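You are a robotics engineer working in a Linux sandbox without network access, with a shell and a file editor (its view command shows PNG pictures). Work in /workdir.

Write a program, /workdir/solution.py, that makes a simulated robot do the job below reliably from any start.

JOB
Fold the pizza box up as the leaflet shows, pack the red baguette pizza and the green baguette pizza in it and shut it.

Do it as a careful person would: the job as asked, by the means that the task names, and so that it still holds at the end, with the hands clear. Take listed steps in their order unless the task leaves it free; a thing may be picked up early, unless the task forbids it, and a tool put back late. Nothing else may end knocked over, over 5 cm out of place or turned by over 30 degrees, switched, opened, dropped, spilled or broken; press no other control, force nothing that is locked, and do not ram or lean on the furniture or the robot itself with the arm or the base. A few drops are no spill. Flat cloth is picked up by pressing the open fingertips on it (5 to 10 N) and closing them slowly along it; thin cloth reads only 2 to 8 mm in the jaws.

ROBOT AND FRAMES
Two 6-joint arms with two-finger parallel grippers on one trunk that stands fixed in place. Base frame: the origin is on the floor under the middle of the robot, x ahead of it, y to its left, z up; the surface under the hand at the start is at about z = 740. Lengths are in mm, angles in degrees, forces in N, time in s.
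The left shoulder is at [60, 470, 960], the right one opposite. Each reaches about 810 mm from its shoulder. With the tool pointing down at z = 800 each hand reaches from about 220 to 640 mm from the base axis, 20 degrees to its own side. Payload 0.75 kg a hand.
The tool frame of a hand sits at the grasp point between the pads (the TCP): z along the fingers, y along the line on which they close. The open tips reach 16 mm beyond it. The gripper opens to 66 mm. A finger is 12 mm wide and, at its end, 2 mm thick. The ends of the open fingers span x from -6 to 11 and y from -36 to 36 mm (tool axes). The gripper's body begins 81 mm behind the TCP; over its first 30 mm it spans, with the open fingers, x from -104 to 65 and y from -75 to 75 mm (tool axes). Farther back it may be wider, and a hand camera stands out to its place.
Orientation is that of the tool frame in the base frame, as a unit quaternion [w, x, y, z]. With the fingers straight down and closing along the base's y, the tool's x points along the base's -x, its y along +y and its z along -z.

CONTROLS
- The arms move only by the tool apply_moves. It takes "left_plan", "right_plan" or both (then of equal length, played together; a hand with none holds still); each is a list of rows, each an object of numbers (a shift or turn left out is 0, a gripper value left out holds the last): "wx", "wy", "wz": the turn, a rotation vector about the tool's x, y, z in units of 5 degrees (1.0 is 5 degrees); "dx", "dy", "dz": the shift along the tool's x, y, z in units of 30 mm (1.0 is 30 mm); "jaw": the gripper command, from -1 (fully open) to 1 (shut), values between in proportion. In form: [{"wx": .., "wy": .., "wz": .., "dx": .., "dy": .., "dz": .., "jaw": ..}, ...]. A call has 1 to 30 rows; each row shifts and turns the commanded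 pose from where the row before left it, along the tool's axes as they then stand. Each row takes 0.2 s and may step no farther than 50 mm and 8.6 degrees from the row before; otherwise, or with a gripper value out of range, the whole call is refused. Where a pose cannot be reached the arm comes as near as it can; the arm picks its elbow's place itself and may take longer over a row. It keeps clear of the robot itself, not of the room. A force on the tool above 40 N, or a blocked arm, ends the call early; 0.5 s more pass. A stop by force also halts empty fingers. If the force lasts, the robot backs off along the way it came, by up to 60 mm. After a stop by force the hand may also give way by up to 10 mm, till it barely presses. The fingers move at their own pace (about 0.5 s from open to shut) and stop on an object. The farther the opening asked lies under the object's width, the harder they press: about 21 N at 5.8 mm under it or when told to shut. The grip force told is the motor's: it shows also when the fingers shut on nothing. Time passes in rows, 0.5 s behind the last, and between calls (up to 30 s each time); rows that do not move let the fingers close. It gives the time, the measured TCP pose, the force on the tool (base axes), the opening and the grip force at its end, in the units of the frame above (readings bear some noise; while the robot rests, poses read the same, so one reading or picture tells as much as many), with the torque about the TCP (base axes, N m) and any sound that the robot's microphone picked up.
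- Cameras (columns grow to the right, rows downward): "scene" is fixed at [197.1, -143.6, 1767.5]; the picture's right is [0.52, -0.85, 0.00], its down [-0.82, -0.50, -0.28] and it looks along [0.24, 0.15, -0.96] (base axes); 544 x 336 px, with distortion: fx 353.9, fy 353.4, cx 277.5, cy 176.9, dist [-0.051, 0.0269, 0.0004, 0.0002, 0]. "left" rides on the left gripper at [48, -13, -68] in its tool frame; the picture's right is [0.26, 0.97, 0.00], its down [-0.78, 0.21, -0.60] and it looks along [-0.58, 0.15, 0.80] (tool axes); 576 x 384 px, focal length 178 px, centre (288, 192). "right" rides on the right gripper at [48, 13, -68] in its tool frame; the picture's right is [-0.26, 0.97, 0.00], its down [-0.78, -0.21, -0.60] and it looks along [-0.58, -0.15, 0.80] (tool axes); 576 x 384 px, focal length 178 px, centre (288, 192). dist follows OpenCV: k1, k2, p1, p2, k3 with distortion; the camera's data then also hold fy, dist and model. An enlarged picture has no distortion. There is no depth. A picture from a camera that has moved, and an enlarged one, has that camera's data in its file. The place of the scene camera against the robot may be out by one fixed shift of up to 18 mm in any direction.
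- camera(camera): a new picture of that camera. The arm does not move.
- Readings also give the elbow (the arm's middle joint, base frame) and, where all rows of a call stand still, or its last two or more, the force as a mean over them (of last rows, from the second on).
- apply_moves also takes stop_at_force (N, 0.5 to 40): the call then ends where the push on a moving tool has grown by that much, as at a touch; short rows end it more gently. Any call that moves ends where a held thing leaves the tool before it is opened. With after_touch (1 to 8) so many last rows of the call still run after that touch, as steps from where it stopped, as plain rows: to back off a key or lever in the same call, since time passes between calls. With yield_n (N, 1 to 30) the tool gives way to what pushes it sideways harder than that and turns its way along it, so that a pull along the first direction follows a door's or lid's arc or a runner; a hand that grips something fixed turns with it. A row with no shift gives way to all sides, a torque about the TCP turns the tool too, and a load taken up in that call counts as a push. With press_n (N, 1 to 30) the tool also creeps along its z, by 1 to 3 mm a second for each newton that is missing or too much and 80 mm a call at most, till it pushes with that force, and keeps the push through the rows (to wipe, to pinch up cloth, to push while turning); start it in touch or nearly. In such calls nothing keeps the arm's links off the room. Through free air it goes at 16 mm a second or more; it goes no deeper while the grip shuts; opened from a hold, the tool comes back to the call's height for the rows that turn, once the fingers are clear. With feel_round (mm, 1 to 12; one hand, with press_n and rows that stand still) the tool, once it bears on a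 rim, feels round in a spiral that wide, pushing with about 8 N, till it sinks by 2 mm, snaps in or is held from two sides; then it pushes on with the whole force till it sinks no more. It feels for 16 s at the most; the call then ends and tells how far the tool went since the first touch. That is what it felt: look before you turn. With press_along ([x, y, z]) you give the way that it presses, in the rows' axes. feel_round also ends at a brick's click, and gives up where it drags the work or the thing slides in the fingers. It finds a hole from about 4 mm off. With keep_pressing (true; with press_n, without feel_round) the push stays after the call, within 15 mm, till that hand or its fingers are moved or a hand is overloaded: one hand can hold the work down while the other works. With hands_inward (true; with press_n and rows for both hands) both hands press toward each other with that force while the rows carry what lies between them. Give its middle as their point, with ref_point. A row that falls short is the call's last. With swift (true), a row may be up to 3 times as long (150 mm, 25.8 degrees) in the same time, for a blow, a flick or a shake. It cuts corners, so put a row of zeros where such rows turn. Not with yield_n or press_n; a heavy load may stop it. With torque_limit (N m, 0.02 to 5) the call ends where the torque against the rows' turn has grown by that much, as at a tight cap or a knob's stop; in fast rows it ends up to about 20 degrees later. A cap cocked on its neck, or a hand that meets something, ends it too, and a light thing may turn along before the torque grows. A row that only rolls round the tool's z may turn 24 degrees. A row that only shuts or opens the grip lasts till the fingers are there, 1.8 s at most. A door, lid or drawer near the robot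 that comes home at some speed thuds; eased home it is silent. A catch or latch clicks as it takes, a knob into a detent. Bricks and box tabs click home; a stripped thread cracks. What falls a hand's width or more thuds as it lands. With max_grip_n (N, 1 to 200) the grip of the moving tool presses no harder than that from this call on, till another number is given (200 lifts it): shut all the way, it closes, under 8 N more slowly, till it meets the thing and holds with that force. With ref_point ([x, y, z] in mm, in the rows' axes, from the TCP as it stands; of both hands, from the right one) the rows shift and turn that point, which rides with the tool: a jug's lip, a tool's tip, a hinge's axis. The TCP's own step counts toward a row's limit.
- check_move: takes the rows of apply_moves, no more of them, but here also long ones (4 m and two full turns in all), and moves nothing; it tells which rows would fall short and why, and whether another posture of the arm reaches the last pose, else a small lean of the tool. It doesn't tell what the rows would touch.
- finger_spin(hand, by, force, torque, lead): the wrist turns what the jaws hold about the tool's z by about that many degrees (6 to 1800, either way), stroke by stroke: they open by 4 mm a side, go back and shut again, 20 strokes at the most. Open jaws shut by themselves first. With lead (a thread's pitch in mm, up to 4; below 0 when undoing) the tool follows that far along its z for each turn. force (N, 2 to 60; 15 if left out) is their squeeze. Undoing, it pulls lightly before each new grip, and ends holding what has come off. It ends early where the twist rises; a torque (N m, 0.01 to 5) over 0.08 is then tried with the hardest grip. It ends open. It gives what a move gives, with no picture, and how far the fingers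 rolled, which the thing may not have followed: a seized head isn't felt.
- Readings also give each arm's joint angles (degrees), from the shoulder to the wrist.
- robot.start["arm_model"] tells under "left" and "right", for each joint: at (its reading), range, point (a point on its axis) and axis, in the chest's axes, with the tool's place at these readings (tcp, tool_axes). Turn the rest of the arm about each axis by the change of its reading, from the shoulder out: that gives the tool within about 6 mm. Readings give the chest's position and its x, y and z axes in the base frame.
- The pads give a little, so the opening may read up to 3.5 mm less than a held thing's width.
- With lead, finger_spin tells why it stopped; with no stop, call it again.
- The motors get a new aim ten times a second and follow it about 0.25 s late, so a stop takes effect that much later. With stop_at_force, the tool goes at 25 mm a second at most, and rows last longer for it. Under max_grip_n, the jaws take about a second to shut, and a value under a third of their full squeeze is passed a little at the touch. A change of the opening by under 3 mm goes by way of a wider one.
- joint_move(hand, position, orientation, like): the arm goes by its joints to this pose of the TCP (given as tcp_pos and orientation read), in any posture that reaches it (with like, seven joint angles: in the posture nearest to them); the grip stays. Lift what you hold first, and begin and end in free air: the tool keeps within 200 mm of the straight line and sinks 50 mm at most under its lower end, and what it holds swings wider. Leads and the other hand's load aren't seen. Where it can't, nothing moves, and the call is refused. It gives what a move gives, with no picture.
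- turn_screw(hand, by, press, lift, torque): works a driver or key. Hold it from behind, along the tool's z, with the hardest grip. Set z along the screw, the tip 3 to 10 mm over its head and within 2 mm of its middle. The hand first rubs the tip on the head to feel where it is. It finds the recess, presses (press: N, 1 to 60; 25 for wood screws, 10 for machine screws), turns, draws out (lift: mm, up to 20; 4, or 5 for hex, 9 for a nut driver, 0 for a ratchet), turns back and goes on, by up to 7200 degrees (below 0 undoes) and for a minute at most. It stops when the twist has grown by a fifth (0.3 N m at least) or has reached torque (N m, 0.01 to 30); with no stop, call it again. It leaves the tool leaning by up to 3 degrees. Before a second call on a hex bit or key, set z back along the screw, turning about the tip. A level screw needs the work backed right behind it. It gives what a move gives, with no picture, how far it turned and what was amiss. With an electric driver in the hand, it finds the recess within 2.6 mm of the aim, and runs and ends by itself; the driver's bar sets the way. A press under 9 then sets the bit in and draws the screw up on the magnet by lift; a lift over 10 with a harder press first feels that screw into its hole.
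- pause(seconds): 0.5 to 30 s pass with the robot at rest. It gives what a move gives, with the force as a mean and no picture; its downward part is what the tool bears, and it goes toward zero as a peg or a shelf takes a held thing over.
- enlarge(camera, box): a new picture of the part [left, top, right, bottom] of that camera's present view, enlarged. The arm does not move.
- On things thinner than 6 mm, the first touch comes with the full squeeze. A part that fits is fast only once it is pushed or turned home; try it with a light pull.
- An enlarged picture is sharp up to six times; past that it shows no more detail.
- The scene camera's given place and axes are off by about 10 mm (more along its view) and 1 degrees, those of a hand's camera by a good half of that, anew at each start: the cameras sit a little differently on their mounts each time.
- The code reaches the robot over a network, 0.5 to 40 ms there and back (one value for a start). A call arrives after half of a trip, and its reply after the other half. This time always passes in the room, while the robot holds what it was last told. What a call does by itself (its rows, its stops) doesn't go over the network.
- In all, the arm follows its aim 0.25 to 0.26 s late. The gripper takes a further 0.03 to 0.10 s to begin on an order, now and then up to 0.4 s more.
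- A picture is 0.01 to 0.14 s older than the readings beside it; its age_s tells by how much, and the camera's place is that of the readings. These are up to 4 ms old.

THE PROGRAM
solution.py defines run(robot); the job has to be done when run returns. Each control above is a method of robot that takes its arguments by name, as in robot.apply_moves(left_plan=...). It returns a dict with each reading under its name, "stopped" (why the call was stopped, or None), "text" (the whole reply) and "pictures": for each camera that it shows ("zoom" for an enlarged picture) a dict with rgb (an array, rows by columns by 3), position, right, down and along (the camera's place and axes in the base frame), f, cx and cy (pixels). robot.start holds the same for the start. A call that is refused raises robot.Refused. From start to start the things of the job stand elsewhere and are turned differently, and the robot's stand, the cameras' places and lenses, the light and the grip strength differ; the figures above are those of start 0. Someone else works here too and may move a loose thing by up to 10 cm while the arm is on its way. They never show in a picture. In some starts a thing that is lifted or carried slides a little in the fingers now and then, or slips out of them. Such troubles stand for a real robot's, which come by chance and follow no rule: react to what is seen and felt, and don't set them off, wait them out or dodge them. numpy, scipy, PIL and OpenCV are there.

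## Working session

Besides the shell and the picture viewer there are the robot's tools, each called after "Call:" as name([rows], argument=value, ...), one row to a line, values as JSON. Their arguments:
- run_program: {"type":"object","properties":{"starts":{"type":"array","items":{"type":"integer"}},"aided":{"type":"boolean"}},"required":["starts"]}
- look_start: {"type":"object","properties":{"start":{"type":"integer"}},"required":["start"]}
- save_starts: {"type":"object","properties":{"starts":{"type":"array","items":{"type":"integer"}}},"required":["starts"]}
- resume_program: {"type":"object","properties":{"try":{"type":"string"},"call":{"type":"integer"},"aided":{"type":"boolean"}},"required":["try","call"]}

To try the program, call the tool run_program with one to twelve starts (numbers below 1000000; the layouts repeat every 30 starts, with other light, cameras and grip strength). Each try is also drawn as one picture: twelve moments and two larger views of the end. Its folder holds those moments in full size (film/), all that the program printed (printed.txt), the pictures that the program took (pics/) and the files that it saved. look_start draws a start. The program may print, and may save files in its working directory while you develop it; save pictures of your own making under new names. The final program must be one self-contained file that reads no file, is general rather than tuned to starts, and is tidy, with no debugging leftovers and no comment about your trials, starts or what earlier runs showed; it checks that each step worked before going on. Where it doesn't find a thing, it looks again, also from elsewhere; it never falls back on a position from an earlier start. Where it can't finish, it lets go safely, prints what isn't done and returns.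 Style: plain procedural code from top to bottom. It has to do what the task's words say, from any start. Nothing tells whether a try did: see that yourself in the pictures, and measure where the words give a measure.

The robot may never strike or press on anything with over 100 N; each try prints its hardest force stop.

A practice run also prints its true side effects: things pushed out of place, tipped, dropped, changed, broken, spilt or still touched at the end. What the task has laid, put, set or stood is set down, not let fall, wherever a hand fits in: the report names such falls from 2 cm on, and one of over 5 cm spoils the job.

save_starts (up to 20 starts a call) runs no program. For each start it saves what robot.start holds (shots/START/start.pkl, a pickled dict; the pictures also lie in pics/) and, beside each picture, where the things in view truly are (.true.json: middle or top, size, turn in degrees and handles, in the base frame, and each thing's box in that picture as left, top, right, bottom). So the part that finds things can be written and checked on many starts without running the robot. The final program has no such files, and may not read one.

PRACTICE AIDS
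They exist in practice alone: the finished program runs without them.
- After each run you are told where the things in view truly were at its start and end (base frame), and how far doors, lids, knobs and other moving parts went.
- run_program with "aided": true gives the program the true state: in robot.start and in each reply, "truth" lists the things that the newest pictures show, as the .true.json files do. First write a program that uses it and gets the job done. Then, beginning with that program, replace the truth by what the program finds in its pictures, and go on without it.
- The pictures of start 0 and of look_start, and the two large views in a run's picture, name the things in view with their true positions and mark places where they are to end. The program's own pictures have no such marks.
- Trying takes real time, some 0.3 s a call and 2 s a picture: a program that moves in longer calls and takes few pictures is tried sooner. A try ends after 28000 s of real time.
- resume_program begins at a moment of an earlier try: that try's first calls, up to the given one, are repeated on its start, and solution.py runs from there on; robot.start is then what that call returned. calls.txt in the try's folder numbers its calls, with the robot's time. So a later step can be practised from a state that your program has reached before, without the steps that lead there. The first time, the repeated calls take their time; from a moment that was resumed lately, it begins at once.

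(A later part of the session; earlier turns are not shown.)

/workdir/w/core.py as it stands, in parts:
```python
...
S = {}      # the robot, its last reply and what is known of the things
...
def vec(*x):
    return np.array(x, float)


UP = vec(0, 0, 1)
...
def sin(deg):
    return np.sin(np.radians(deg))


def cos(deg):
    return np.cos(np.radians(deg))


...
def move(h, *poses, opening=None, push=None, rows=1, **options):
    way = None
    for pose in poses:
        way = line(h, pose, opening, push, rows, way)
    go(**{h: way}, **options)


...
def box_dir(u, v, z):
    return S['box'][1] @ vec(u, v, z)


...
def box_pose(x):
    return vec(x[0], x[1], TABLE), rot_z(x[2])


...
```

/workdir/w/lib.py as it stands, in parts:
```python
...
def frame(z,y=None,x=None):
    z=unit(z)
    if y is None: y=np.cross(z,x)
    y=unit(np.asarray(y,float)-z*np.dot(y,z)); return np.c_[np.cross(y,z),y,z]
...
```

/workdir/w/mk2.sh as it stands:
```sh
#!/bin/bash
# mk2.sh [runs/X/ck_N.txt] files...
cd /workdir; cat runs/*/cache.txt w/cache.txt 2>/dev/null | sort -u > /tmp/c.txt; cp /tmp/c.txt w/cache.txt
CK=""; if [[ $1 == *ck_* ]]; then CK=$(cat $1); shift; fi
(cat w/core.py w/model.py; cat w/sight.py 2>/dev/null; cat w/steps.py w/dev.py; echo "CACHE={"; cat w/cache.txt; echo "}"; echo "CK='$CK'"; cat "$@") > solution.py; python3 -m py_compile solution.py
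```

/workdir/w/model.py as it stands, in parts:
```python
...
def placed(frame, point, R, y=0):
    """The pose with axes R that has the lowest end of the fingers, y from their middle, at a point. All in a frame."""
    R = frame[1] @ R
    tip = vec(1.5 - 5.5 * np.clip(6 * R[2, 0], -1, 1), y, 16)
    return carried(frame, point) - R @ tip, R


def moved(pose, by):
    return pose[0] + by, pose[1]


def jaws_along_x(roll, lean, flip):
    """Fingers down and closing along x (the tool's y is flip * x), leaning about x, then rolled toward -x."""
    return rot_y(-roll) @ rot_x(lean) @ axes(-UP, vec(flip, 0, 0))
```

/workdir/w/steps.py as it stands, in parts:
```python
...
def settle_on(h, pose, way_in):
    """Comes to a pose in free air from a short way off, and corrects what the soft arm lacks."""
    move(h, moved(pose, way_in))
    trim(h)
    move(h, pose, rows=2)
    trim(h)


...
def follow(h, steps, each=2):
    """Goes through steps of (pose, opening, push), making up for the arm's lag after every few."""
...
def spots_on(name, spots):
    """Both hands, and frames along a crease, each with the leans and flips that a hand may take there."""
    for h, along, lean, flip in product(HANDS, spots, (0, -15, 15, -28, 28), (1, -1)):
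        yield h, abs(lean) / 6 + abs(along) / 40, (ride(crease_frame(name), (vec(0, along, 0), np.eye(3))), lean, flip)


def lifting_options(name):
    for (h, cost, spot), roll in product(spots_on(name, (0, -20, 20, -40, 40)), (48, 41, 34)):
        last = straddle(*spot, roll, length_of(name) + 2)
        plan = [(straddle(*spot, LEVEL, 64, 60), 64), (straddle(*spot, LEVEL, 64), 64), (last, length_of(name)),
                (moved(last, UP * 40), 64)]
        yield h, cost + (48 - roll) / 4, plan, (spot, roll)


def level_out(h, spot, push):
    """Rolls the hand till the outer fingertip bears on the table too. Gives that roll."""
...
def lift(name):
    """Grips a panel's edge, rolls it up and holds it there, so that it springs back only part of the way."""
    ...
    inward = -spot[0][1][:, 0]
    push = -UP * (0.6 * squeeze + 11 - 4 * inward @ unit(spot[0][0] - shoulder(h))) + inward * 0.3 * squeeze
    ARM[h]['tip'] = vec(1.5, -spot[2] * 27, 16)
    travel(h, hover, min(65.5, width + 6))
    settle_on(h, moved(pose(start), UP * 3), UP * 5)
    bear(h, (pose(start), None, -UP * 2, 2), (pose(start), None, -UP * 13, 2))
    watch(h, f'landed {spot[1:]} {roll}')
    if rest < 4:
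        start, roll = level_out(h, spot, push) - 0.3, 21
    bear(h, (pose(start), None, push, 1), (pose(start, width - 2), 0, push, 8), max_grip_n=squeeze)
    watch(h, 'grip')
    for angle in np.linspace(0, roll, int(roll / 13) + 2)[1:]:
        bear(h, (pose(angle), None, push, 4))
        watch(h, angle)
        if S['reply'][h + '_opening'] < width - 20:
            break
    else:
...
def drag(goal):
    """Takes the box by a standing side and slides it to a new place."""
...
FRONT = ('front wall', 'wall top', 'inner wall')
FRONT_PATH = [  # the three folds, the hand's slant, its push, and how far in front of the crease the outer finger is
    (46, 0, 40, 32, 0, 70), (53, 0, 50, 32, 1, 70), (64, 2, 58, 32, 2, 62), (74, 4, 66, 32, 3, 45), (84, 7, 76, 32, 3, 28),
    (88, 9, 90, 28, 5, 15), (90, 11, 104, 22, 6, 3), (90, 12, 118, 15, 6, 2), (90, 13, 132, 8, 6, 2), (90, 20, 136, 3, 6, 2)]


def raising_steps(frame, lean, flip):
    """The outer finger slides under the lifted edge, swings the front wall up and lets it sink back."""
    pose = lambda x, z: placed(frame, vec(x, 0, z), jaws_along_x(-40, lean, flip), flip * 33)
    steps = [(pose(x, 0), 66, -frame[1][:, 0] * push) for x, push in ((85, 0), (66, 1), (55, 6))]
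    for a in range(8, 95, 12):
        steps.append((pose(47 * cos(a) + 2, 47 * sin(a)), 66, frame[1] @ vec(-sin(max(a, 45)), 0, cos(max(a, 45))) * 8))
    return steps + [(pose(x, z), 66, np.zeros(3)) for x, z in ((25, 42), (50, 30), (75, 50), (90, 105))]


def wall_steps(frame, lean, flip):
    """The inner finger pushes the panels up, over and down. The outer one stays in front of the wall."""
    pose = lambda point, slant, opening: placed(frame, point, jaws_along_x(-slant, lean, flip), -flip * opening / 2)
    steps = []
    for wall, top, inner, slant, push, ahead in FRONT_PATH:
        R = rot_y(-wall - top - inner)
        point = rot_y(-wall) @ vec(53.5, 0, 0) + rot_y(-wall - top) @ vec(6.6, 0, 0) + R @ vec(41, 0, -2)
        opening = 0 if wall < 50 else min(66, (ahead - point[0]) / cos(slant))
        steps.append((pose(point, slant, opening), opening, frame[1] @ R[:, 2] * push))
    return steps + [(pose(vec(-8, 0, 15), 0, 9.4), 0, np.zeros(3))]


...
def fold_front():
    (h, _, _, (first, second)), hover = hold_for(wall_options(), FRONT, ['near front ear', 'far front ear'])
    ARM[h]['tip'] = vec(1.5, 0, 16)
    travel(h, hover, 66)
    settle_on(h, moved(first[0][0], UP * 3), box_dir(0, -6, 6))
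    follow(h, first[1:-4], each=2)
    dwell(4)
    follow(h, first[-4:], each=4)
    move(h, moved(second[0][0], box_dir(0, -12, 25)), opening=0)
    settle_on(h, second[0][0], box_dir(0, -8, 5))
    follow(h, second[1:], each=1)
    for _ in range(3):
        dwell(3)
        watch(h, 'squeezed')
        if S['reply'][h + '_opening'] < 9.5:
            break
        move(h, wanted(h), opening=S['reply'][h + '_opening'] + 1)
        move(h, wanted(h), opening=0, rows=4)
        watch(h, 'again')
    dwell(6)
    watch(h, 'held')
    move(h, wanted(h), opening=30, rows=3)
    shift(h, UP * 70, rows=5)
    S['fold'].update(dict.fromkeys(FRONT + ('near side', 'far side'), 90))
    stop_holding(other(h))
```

Call:
resume_program(try="064_start22", call=346, aided=true)

```text
start 22: the program ran to its end; ended at 743 s after 42 calls; force stops 0; side effects: none; picture: runs/065_start22/film.png
truly, at the start (base frame, mm): pizza box middle [382.0, 96.0, 741.0], turned 2.0 degrees; red baguette pizza middle [612.0, -184.0, 761.0], turned -52.0 degrees; pizza box inside top [382.0, 98.0, 743.0], turned 2.0 degrees; green baguette pizza middle [573.0, -129.0, 761.0], turned -57.0 degrees; pizza box left back ear middle [260.0, 215.0, 741.0], turned to 0.0 degrees (shut 90.0, open 0.0); pizza box left side middle [264.0, 92.0, 741.0], turned to -0.0 degrees (shut 90.0, open 0.0); pizza box back wall middle [378.0, 219.0, 741.0], turned to -0.0 degrees (shut 90.0, open 0.0); pizza box left lid wing middle [267.0, 337.0, 741.0], turned to 0.0 degrees (shut 90.0, open 0.0); pizza box lid middle [375.0, 337.0, 741.0], turned to 0.0 degrees (shut 90.0, open 0.0); pizza box right back ear middle [496.0, 222.0, 741.0], turned to 0.0 degrees (shut 90.0, open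 0.0); pizza box right side middle [500.0, 99.0, 741.0], turned to 0.0 degrees (shut 90.0, open 0.0); pizza box left front ear middle [267.0, -30.0, 741.0], turned to -0.0 degrees (shut 90.0, open 0.0); pizza box front wall middle [385.0, -27.0, 741.0], turned to -0.0 degrees (shut 90.0, open 0.0); pizza box wall top middle [386.0, -57.0, 741.0], turned to -0.0 degrees (shut 90.0, open 0.0); pizza box right lid wing middle [483.0, 344.0, 741.0], turned to 0.0 degrees (shut 90.0, open 0.0); pizza box inner wall middle [387.0, -87.0, 741.0], turned to -0.0 degrees (shut 90.0, open 0.0)
truly, at the end (base frame, mm): pizza box middle [397.0, 99.0, 741.0], turned 0.0 degrees; red baguette pizza middle [612.0, -184.0, 761.0], turned -52.0 degrees; pizza box inside top [397.0, 100.0, 743.0], turned 0.0 degrees; green baguette pizza middle [573.0, -129.0, 761.0], turned -57.0 degrees; red napkin middle [386.0, -402.0, 757.0], its own corners [[403.0, -472.0, 741.0], [484.0, -377.0, 764.0], [423.0, -279.0, 741.0], [307.0, -412.0, 741.0]], 34% lying open; pizza box lid flap middle [398.0, 453.0, 742.0], turned to 0.0 degrees (shut 90.0, open 0.0); pizza box left lid wing middle [290.0, 344.0, 742.0], turned to 0.0 degrees (shut 90.0, open 0.0); pizza box lid middle [398.0, 340.0, 742.0], turned to -0.0 degrees (shut 90.0, open 0.0); pizza box right lid wing middle [506.0, 343.0, 742.0], turned to 0.5 degrees (shut 90.0, open 0.0); pizza box left back ear middle [333.0, 190.0, 771.0], turned to 94.9 degrees (shut 90.0, open 0.0); pizza box back wall middle [398.0, 222.0, 742.0], turned to 0.0 degrees (shut 90.0, open 0.0); brown pot lid middle [441.0, 652.0, 747.0], turned 90.0 degrees; pizza box right back ear middle [462.0, 189.0, 770.0], turned to 95.6 degrees (shut 90.0,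 open 0.0); yellow dish cloth middle [614.0, -403.0, 754.0], its own corners [[714.0, -404.0, 751.0], [663.0, -365.0, 741.0], [511.0, -377.0, 741.0], [633.0, -517.0, 742.0]], 37% lying open; blue pot lid middle [536.0, 652.0, 747.0], turned 90.0 degrees; pizza box left side middle [303.0, 99.0, 768.0], turned to 84.8 degrees (shut 90.0, open 0.0)
truly, parts that move: pizza box left back ear turns from 90 (shut) to 0 (open) degrees: 0 at the start, 0 to 95 on the way, 94.9 at the end; pizza box left side turns from 90 (shut) to 0 (open) degrees: -0 at the start, -0 to 89.9 on the way, 84.8 at the end; pizza box back wall turns from 90 (shut) to 0 (open) degrees: -0 at the start, -0.3 to 0.1 on the way, 0 at the end; pizza box left lid wing turns from 90 (shut) to 0 (open) degrees: 0 at the start, 0 to 0 on the way, 0 at the end; pizza box lid turns from 90 (shut) to 0 (open) degrees: 0 at the start, -0.1 to 0 on the way, -0 at the end; pizza box right back ear turns from 90 (shut) to 0 (open) degrees: 0 at the start, 0 to 95.6 on the way, 95.6 at the end; pizza box right side turns from 90 (shut) to 0 (open) degrees: 0 at the start, 0 to 88.1 on the way, 85.4 at the end; pizza box left front ear turns from 90 (shut) to 0 (open) degrees: -0 at the start, -0 to 98.4 on the way, 88.2 at the end
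STEP front
  l holds 51,15,4 e -1,0,1 f 1,0,24 o 0,19 T=1
  r  -20,-129,22 e 2,3,1 f -3,-10,1 o 66,1 F=3
  r  -16,-113,42 e -2,-4,-3 f 0,-4,-3 o 66,1 F=30
  r  -18,-103,57 e 0,-4,-1 f 2,-2,-5 o 66,1 F=49
  r  -21,-87,68 e 3,-3,-2 f -1,-5,-2 o 66,1 F=71
  r  -21,-71,71 e 3,-1,-2 f -2,-6,3 o 66,1 ffe=93 F=91
  r  -16,-166,120 e -2,4,7 f 2,3,-1 o 66,0 nfe=98 F=47 I=46
  r  -20,-144,77 e 2,-2,0 f 0,-1,2 o 48,0 F=54 I=49
  r  -18,-130,74 e 0,1,0 f -2,-3,1 o 66,0 F=64 I=55
  r  -18,-111,65 e 0,2,2 f 0,-2,3 o 66,0 F=70 T=5 I=69
  r  -17,-91,54 e -1,1,1 f -1,-3,2 o 66,0 F=82 T=7 I=77
  r  -17,-87,39 e -1,2,4 f -2,-2,3 o 62,1 F=85 T=9 I=96
  r  -17,-81,37 e -1,3,1 f -2,-2,5 o 46,1 ns=88 ffe=91 I=107
  r  -17,-82,32 e -1,2,-1 f -1,-1,4 o 36,1 nfe=91 ffe=89 F=88 I=120
  r  -17,-85,29 e -1,0,-2 f -2,0,5 o 30,1 fs=87 F=90 I=132
  r  -17,-85,28 e -1,-2,-5 f -1,4,4 o 24,6 T=16
  r  -17,-87,27 e -1,-6,-11 f -2,-5,8 o 19,21 T=27 I=130
  r squeezed -16,-91,27 e -2,-2,-10 f -2,-9,10 o 11,17 T=50 I=123
  r again -19,-92,19 e 1,-1,-2 f 0,-2,8 o 8,22 T=57
  r squeezed -19,-92,18 e 1,-1,-2 f -2,-3,10 o 8,21 T=59 I=120
  r held -19,-92,18 e 1,-1,-2 f 0,-3,8 o 8,21 
LOOK  387 [397, 99, 741] 0.0 ns=85 fs=85 nfe=88 ffe=89 nbe=95 fbe=96 F=52 T=33 I=73
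[ck 17 call 388]
```

```bash
cd /workdir; awk '/the front wall$/,/DEV ONLY/' runs/043_start22/solution.py | head -120; grep -A45 "raise" runs/043_start22/printed.txt | cut -c1-130 | head -70
```

```text
# ---------------------------------------------------------------- the front wall

def raising_steps(along, slant, lean, flip):
    """The lower finger slides under the lifted edge and swings the front panels up."""
    frame = ride(crease_frame('front wall'), (vec(0, along, 0), np.eye(3)))
    tool = jaws_along_x(-slant, lean, flip)
    pose = lambda x, z: placed(frame, vec(x, 0, z), tool, flip * 33)
    steps = [(pose(x, 1), 66, -frame[1][:, 0] * push) for x, push in ((119, 0), (108, 0), (98, 2))]
    for a in range(8, 100, 11):
        steps.append((pose(90 * cos(a), 90 * sin(a)), 66, frame[1] @ vec(-sin(a), 0, cos(a)) * min(4.5, a / 6)))
    return steps + [(pose(90 * cos(a), 90 * sin(a)), 66, np.zeros(3)) for a in (75, 58, 42)] + [(pose(115, 75), 66, np.zeros(3))]


def raising_options():
    for along, slant, lean, flip in product((0, -30, 30), (32, 42), (0, -20, 20), (1, -1)):
        steps = raising_steps(along, slant, lean, flip)
        plan = [(moved(steps[0][0], UP * 50), 66)] + [step[:2] for step in steps[::3]]
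        yield 'right', abs(lean) / 10 + abs(along) / 30 + (slant - 32) / 10, plan, steps


def raise_front():
    (h, _, _, steps), hover = hold_for(raising_options(), obstacles(FRONT), 'the front wall')
    ARM[h]['tip'] = vec(1.5, 0, 16)
    travel(h, hover, 66)
    settle_on(h, moved(steps[0][0], UP * 2), UP * 6)
    follow(h, steps)
    S['fold']['front wall'] = 42
    stop_holding(other(h))


FRONT = ('front wall', 'wall top', 'inner wall')


def wall_steps(along, lean, flip):
    """The inner finger pushes the panels up, over and down. The outer one stays in front of the wall."""
    frame = ride(crease_frame('front wall'), (vec(0, along, 0), np.eye(3)))
    pose = lambda point, slant, opening: placed(frame, point, jaws_along_x(-slant, lean, flip), -flip * opening / 2)
    steps = [(pose(vec(108, 0, 52), 32, 0), 0, np.zeros(3))]
    for a in (40, 55, 70, 85):
        steps.append((pose(vec(90 * cos(a), 0, 90 * sin(a)), 32, 0), 0, frame[1] @ vec(-sin(a), 0, cos(a)) * (a - 40) / 12))
    for a in (15, 30, 45, 60, 75, 90, 105, 120, 135, 150, 165):
        slant = np.interp(a, (90, 150), (30, 0))
        point = vec(0, 0, 53.5) + rot_y(-a / 2) @ vec(0, 0, 6.6) + rot_y(-a) @ vec(2, 0, 38)
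        opening = min(66, (np.interp(a, (70, 95), (12, 2)) - point[0]) / cos(slant))
        push = frame[1] @ vec(-max(cos(a), 0), 0, -sin(a)) * min(9, 5 + a / 10)
        steps.append((pose(point, slant, opening), opening, push))
    return steps + [(pose(vec(-8, 0, 15), 0, 9.4), 0, np.zeros(3))]


def wall_options():
    for h, along, lean, flip in product(HANDS, (0, -25, 25), (0, -15, 15, -30, 30), (1, -1)):
        steps = wall_steps(along, lean, flip)
        plan = [(moved(steps[0][0], UP * 20), 0)] + [step[:2] for step in steps[::2]]
        yield h, abs(lean) / 10 + abs(along) / 15, plan, steps


def fold_front():
    (h, _, _, steps), hover = hold_for(wall_options(), obstacles(FRONT), 'the front wall')
    ARM[h]['tip'] = vec(1.5, 0, 16)
    travel(h, hover, 0)
    settle_on(h, steps[0][0], UP * 5)
    follow(h, steps[1:], each=1)
    move(h, wanted(h), rows=3)
    watch(h, 'squeezed')
    move(h, wanted(h), opening=30, rows=3)
    shift(h, UP * 70, rows=5)
    S['fold'].update(dict.fromkeys(FRONT + ('near side', 'far side'), 90))
    stop_holding(other(h))


# ================================================================ DEV ONLY
LOOK raise 252 [406, 104, 741] 0.0 ns=60 fs=56? nfe=88? ffe=87? nbe=86 fbe=85 F=41? T=1? I=11?
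  [ck step 10 call 253]
   l holds [49, 60, 3] e [1, 0, 0] f [-1, 0, 23] o 0.0 17.6 0.0 ns=60 fs=56 nfe=88 ffe=87 nbe=86 fbe=85 F=41 T=1 I=11
   r  [-21, -164, 64] e [-3, -1, -4] f [-2, -3, 1] o 0.0 20.4 0.0 ns=60 fs=56 nfe=88 ffe=87 nbe=86 fbe=85 F=45 T=2 I=12
   r  [-23, -147, 76] e [-2, -1, -1] f [0, -1, -2] o 0.0 19.9 0.0 ns=60 fs=56 nfe=88 ffe=87 nbe=86 fbe=85 F=55 T=2 I=12
   r  [-25, -124, 90] e [0, -3, -4] f [-2, -3, 1] o 0.0 20.8 0.0 ns=60 fs=56 nfe=88 ffe=87 nbe=86 fbe=85 F=69 T=2 I=12
   r  [-28, -101, 93] e [3, -4, -2] f [-2, -4, 2] o 0.0 20.0 0.0 ns=60 fs=56 nfe=88 ffe=87 nbe=86 fbe=85 F=83 T=3 I=12
   r  [-28, -95, 92] e [4, -3, 1] f [-2, -4, 1] o 23.8 0.0 0.0 ns=60 fs=56 nfe=93 ffe=93 nbe=86 fbe=85 F=90 T=4 I=15
   r  [-29, -90, 85] e [4, -3, 2] f [-2, -4, 3] o 36.0 0.2 0.0 ns=61 fs=56 nfe=102 ffe=103 nbe=86 fbe=85 F=95 T=6 I=17
   r  [-28, -87, 74] e [3, -1, 4] f [-1, -4, 3] o 46.0 0.2 0.0 ns=61 fs=57 nfe=112 ffe=112 nbe=86 fbe=85 F=100 T=8 I=20
   r  [-27, -84, 66] e [2, -1, 1] f [-2, -2, 5] o 55.3 0.4 0.0 ns=60 fs=57 nfe=121 ffe=119 nbe=86 fbe=85 F=102 T=12 I=24
   r  [-26, -81, 58] e [1, -1, -1] f [-3, 0, 8] o 58.9 2.3 0.0 ns=59 fs=57 nfe=128 ffe=126 nbe=86 fbe=85 F=105 T=16 I=29
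   r  [-25, -78, 50] e [0, 1, -2] f [-2, 2, 10] o 55.5 3.8 0.0 ns=59 fs=58 nfe=135 ffe=135 nbe=86 fbe=85 F=107 T=28 I=30
   r  [-25, -73, 45] e [0, -3, -3] f [-3, 0, 11] o 49.5 3.9 0.0 ns=60 fs=60 nfe=150 ffe=150 nbe=86 fbe=85 F=110 T=38 I=31
   r  [-25, -81, 30] e [0, 3, 5] f [-3, 1, 6] o 43.4 2.2 0.0 ns=61 fs=61 nfe=169 ffe=169 nbe=86 fbe=85 F=105 T=92 I=27
   r  [-24, -82, 29] e [-1, 2, 0] f [-4, -1, 6] o 37.1 1.3 0.0 ns=61 fs=61 nfe=170 ffe=170 nbe=86 fbe=85 F=102 T=104 I=26
   r  [-19, -88, 25] e [-6, 4, 0] f [-4, -2, 3] o 29.9 1.6 0.0 ns=61 fs=61 nfe=163 ffe=163 nbe=86 fbe=85 F=82 T=122 I=24
   r  [-18, -90, 24] e [-6, 2, -5] f [3, 6, 4] o 21.2 3.6 0.0 ns=60 fs=60 nfe=163 ffe=163 nbe=86 fbe=85 F=85 T=130 I=26
   r  [-19, -92, 24] e [-6, -1, -8] f [6, 7, 3] o 19.7 23.8 0.0 ns=60 fs=60 nfe=162 ffe=162 nbe=86 fbe=85 F=82 T=132 I=25
   r squeezed [-19, -92, 24] e [-6, -1, -8] f [4, 7, 5] o 19.6 24.1 0.0 ns=60 fs=60 nfe=162 ffe=162 nbe=86 fbe=85 F=82 T=133 I=24
LOOK wall 304 [406, 104, 741] 0.0 ns=59 fs=60? nfe=162? ffe=162? nbe=86 fbe=85 F=82? T=133? I=24?
  [ck step 11 call 305]
```

```bash
cd /workdir; cp w/steps.py w/steps_Idom.py.txt; python3 - <<'EOF'
s=open('w/steps.py').read()
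a=s.index("FRONT_PATH = ["); b=s.index("def wall_steps(")
s=s[:a]+'''FRONT_PATH = [  # the three folds, the hand's slant, its push, and how far in front of the crease the outer finger is
    (38, 0, 2, 32, 0, 0), (56, 2, 8, 32, 2, 0), (72, 3, 10, 32, 3, 0), (88, 5, 14, 32, 4, 0), (91, 15, 22, 32, 6, 12),
    (91, 28, 27, 32, 8, 12), (91, 46, 28, 32, 8, 10), (91, 64, 28, 30, 7, 3), (91, 82, 28, 22, 7, 2), (91, 96, 32, 13, 8, 2),
    (91, 100, 44, 5, 9, 2), (91, 100, 58, 0, 9, 2)]


def raising_steps(frame, lean, flip):
    """The outer finger slides under the lifted edge, swings the front wall up and lets it sink back."""
    pose = lambda x, z: placed(frame, vec(x, 0, z), jaws_along_x(-38, lean, flip), flip * 35)
    steps = [(pose(x, -1.5), 66, -frame[1][:, 0] * push - UP * 2) for x, push in ((122, 0), (108, 0), (98, 2))]
    for a in range(8, 100, 11):
        steps.append((pose(90 * cos(a), 90 * sin(a)), 66, frame[1] @ vec(-sin(a), 0, cos(a)) * min(4.5, a / 6)))
    return steps + [(pose(r * cos(a), r * sin(a)), 66, np.zeros(3)) for a, r in ((75, 90), (58, 90), (42, 90), (33, 137))]


'''+s[b:]
s=s.replace("opening = 0 if wall < 50 else min(66, (ahead - point[0]) / cos(slant))","opening = min(66, (ahead - point[0]) / cos(slant)) if ahead else 0")
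s=s.replace("move(h, moved(second[0][0], box_dir(0, -12, 25)), opening=0)\n    settle_on(h, second[0][0], box_dir(0, -8, 5))","move(h, moved(second[0][0], box_dir(0, -35, 5)), opening=0)\n    settle_on(h, second[0][0], box_dir(0, -8, -3))")
s=s.replace("    settle_on(h, moved(first[0][0], UP * 3), box_dir(0, -6, 6))\n    follow(h, first[1:-4], each=2)","    settle_on(h, moved(first[0][0], UP * 3), box_dir(0, -6, 6))\n    follow(h, first[:-4], each=2)")
s=s.replace("    for (h, cost, spot), roll in product(spots_on(name, (0, -20, 20, -40, 40)), (48, 41, 34)):","    for (h, cost, spot), roll in product(spots_on(name, (0, -20, 20, -40, 40)), (48, 41, 34) if S['fold'][name] >= 4 else (21,)):")
s=s.replace("cost + (48 - roll) / 4, plan, (spot, roll)","cost - roll / 4, plan, (spot, roll)").replace("        start, roll = level_out(h, spot, push) - 0.3, 21","        start = level_out(h, spot, push) - 0.3")
open('w/steps.py','w').write(s)
EOF
cat > w/e24.py <<'EOF'
STEPS=[('',None,0)]*13+[('lift I',lambda:lift('inner wall'),1),('drag',lambda:drag(box_pose((395,105,0))),0),('front',fold_front,1)]
EOF
w/mk2.sh runs/063_start22/ck_256.txt w/e24.py
```

```text
(no output)
```

Call:
resume_program(try="063_start22", call=256, aided=true)

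```text
start 22: the program ran to its end; ended at 599 s after 70 calls; force stops 0; side effects: pizza box inner is still touched; picture: runs/066_start22/film.png
truly, at the start (base frame, mm): pizza box middle [382.0, 96.0, 741.0], turned 2.0 degrees; red baguette pizza middle [612.0, -184.0, 761.0], turned -52.0 degrees; pizza box inside top [382.0, 98.0, 743.0], turned 2.0 degrees; green baguette pizza middle [573.0, -129.0, 761.0], turned -57.0 degrees; pizza box left back ear middle [260.0, 215.0, 741.0], turned to 0.0 degrees (shut 90.0, open 0.0); pizza box left side middle [264.0, 92.0, 741.0], turned to -0.0 degrees (shut 90.0, open 0.0); pizza box back wall middle [378.0, 219.0, 741.0], turned to -0.0 degrees (shut 90.0, open 0.0); pizza box left lid wing middle [267.0, 337.0, 741.0], turned to 0.0 degrees (shut 90.0, open 0.0); pizza box lid middle [375.0, 337.0, 741.0], turned to 0.0 degrees (shut 90.0, open 0.0); pizza box right back ear middle [496.0, 222.0, 741.0], turned to 0.0 degrees (shut 90.0, open 0.0); pizza box right side middle [500.0, 99.0, 741.0], turned to 0.0 degrees (shut 90.0, open 0.0); pizza box left front ear middle [267.0, -30.0, 741.0], turned to -0.0 degrees (shut 90.0, open 0.0); pizza box front wall middle [385.0, -27.0, 741.0], turned to -0.0 degrees (shut 90.0, open 0.0); pizza box wall top middle [386.0, -57.0, 741.0], turned to -0.0 degrees (shut 90.0, open 0.0); pizza box right lid wing middle [483.0, 344.0, 741.0], turned to 0.0 degrees (shut 90.0, open 0.0); pizza box inner wall middle [387.0, -87.0, 741.0], turned to -0.0 degrees (shut 90.0, open 0.0)
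truly, at the end (base frame, mm): pizza box middle [401.0, 142.0, 743.0], turned -2.0 degrees; red baguette pizza middle [612.0, -184.0, 761.0], turned -52.0 degrees; pizza box inside top [401.0, 144.0, 745.0], turned -2.0 degrees; green baguette pizza middle [573.0, -129.0, 761.0], turned -57.0 degrees; pizza box inner wall middle [397.0, 13.0, 825.0], turned to 5.5 degrees (shut 90.0, open 0.0); pizza box wall top middle [398.0, 22.0, 797.0], turned to 1.1 degrees (shut 90.0, open 0.0); pizza box right side middle [498.0, 140.0, 770.0], turned to 78.3 degrees (shut 90.0, open 0.0); pizza box front wall middle [398.0, 34.0, 770.0], turned to 64.9 degrees (shut 90.0, open 0.0); pizza box left front ear middle [329.0, 55.0, 778.0], turned to 97.6 degrees (shut 90.0, open 0.0); pizza box right front ear middle [467.0, 48.0, 777.0], turned to 91.9 degrees (shut 90.0, open 0.0); pizza box back wall middle [404.0, 265.0, 742.0], turned to 0.8 degrees (shut 90.0, open 0.0); pizza box left back ear middle [334.0, 235.0, 775.0], turned to 95.6 degrees (shut 90.0, open 0.0); pizza box left side middle [303.0, 145.0, 769.0], turned to 75.8 degrees (shut 90.0, open 0.0); pizza box lid middle [407.0, 383.0, 741.0], turned to 0.2 degrees (shut 90.0, open 0.0); pizza box right lid wing middle [515.0, 384.0, 742.0], turned to 0.5 degrees (shut 90.0, open 0.0); pizza box left lid wing middle [299.0, 389.0, 742.0], turned to 0.1 degrees (shut 90.0, open 0.0)
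truly, parts that move: pizza box left back ear turns from 90 (shut) to 0 (open) degrees: 0 at the start, -16.5 to 163.7 on the way, 95.6 at the end; pizza box left side turns from 90 (shut) to 0 (open) degrees: -0 at the start, -0 to 142.2 on the way, 75.8 at the end; pizza box back wall turns from 90 (shut) to 0 (open) degrees: -0 at the start, -0.2 to 0.8 on the way, 0.8 at the end; pizza box left lid wing turns from 90 (shut) to 0 (open) degrees: 0 at the start, 0 to 0.1 on the way, 0.1 at the end; pizza box lid turns from 90 (shut) to 0 (open) degrees: 0 at the start, -0.1 to 0.3 on the way, 0.2 at the end; pizza box right back ear turns from 90 (shut) to 0 (open) degrees: 0 at the start, -3.6 to 164.7 on the way, 96.3 at the end; pizza box right side turns from 90 (shut) to 0 (open) degrees: 0 at the start, 0 to 90.9 on the way, 78.3 at the end; pizza box left front ear turns from 90 (shut) to 0 (open) degrees: -0 at the start, -16.6 to 165.7 on the way, 97.6 at the end
STEP lift I
  r landed (0, 1) 21 -22,-156,2 e 2,0,1 f -1,-2,16 o 66,0 
  r level -2.1 -28 -22,-156,2 e 2,-1,1 f 0,-6,20 o 64,0 
  r level -2.7 -31 -22,-155,2 e 2,-1,0 f -1,-6,16 o 64,0 
  r level -3.2 31 -22,-155,2 e 2,-1,0 f 2,-1,15 o 66,0 
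  r grip -21,-150,2 e 1,-1,1 f -4,-11,23 o 52,16 
  r 10 -21,-148,2 e 1,-2,1 f 0,-7,20 o 52,16 T=3 I=11
  r 21 -21,-148,2 e 1,-2,1 f 1,-7,20 o 52,14 T=7 I=18
LOOK  274 [390, 112, 742] 0.0 ns=85 fs=85 nfe=97 ffe=92 nbe=96 fbe=96 I=5
[ck 14 call 275] STEP drag
LOOK  285 [399, 105, 741] 0.0 ns=85 fs=85 nfe=97 ffe=92 nbe=96 fbe=96 I=5
[ck 15 call 286] STEP front
  l holds 50,15,4 e 0,0,0 f 1,1,22 o 0,20 T=0
  r  -14,-185,21 e -4,8,0 f -4,-9,10 o 66,0 
  r  -16,-160,34 e -2,2,2 f 1,-3,-2 o 66,1 F=8 T=6 I=11
  r  -21,-140,73 e 3,-7,-5 f 0,-2,-3 o 66,1 F=30 T=8 I=13
  r  -22,-120,95 e 4,-4,-1 f 1,0,-3 o 66,1 F=50
  r  -23,-89,114 e 5,-5,-4 f -2,-4,1 o 66,1 F=72
  r  -21,-58,112 e 3,-2,0 f -3,-4,2 o 66,1 ffe=94 F=91
  r  -15,-188,92 e -3,4,6 f 2,1,0 o 66,0 ffe=92 F=50 T=1 I=7
  r  -21,-147,87 e 3,-2,1 f 1,-1,-1 o 0,20 F=59
  r  -21,-117,103 e 3,-3,-4 f -2,-3,0 o 0,20 F=76
  r  -22,-86,100 e 4,-2,1 f -3,-4,0 o 0,20 F=91 T=5 I=10
  r  -24,-88,79 e 6,-1,3 f 0,-1,1 o 46,0 F=80 T=2 I=8
  r  -23,-80,75 e 5,-4,-5 f -5,-5,11 o 57,0 F=83
  r  -23,-68,77 e 5,-11,-22 f -12,-10,26 o 62,0 nfe=118 ffe=116 F=92
  r  -11,-89,24 e -7,15,19 f -6,-8,11 o 59,0 ns=76 fs=78 nfe=98 ffe=93 F=48 T=13 I=20
  r  -9,-86,25 e -9,11,8 f -5,-5,8 o 53,0 F=60 T=9 I=16
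  r  -9,-85,23 e -9,8,2 f -4,-6,10 o 44,1 F=68 T=6
  r  -9,-89,21 e -9,8,-1 f -5,-5,11 o 35,1 F=74 I=12
  r  -8,-92,21 e -10,7,-5 f -3,-5,12 o 26,1 F=78 T=4 I=10
  r  -8,-95,21 e -10,2,-5 f 5,-3,9 o 2,26 F=90 T=-7 I=-1
  r squeezed -8,-95,21 e -10,2,-5 f 4,-4,9 o 2,26 
  r held -8,-95,22 e -10,2,-5 f 4,-4,6 o 2,27 
EXC Refused('row 1 steps farther than a row can; nothing moved') [('look', 1208), ('truth_look', 1196), ('park', 733), ('travel', 726), ('go', 222), ('g', 1150), ('call', 67), ('_answer', 53)]
[401, 142, 743] -2.0 t1 ns=76 fs=78 nfe=98 ffe=92 nbe=96 fbe=96 F=65 I=6
```

```bash
cd /workdir; ls w; wc -l w/core.py w/model.py w/steps.py w/dev.py
```

```text
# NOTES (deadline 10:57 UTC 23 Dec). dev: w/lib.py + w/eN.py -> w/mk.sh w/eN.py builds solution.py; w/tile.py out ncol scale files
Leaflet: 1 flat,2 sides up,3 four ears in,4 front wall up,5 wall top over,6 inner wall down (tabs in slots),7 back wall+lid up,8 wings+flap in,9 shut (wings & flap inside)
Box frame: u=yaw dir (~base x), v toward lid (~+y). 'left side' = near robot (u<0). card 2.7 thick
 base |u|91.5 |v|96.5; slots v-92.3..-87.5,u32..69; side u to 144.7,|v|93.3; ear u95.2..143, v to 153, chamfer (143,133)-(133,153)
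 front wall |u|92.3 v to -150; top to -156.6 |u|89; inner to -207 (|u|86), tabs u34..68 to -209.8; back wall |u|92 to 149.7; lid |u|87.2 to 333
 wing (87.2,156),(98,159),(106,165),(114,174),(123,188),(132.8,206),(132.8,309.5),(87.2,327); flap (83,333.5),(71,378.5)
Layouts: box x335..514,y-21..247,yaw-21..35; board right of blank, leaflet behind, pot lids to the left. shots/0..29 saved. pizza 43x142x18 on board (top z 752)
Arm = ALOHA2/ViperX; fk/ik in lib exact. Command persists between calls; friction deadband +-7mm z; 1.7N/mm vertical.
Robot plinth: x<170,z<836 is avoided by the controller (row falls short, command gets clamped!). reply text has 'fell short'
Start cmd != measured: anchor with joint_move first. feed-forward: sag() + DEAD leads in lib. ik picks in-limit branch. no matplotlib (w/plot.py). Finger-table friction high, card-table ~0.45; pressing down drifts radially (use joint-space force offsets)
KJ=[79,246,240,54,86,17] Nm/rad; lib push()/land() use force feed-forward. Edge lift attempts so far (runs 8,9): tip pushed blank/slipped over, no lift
w/dry.py START = kinematic dry run of solution.py (catches reach errors). Friction lift on the edge is unreliable (run 18: only 1 of 7; tip climbs as lateral force grows)
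Run 19: friction lift WORKS 12/12 with inner face of open finger, tilt 8-22deg (ramp), N=12, land with Fz=-5, IF the tip's LOW corner leads (y-tilt 0, or y-tilt with yaw 15 so low corner touches first). Slip = tip jumps inward (detect by reading). Lift force ~4N at 9deg.
bun.py
cache.txt
core.py
dev.py
dev_old.py
dry.py
e1.py
e10.py
e11.py
e12.py
e13.py
e14.py
e15.py
e16.py
e17.py
e18.py
e19.py
e2.py
e20.py
e21.py
e22.py
e23.py
e24.py
e3.py
e4.py
e5.py
e6.py
e7.py
e8.py
e9.py
feas.py
geo.py
lay.py
lg.py
lg2.py
lib.py
m0.png
m1.png
m2.png
mk.sh
mk2.sh
model.py
mont.py
ov.py
plot.py
prim.py
rect0.png
steps.py
steps_Idom.py.txt
t.png
t1.py
t2.png
t2.py
t3.py
t4.py
t5.py
t6.py
t7.py
tile.py
top.py
vis.py
  553 w/core.py
  196 w/model.py
  387 w/steps.py
  104 w/dev.py
 1240 total
```

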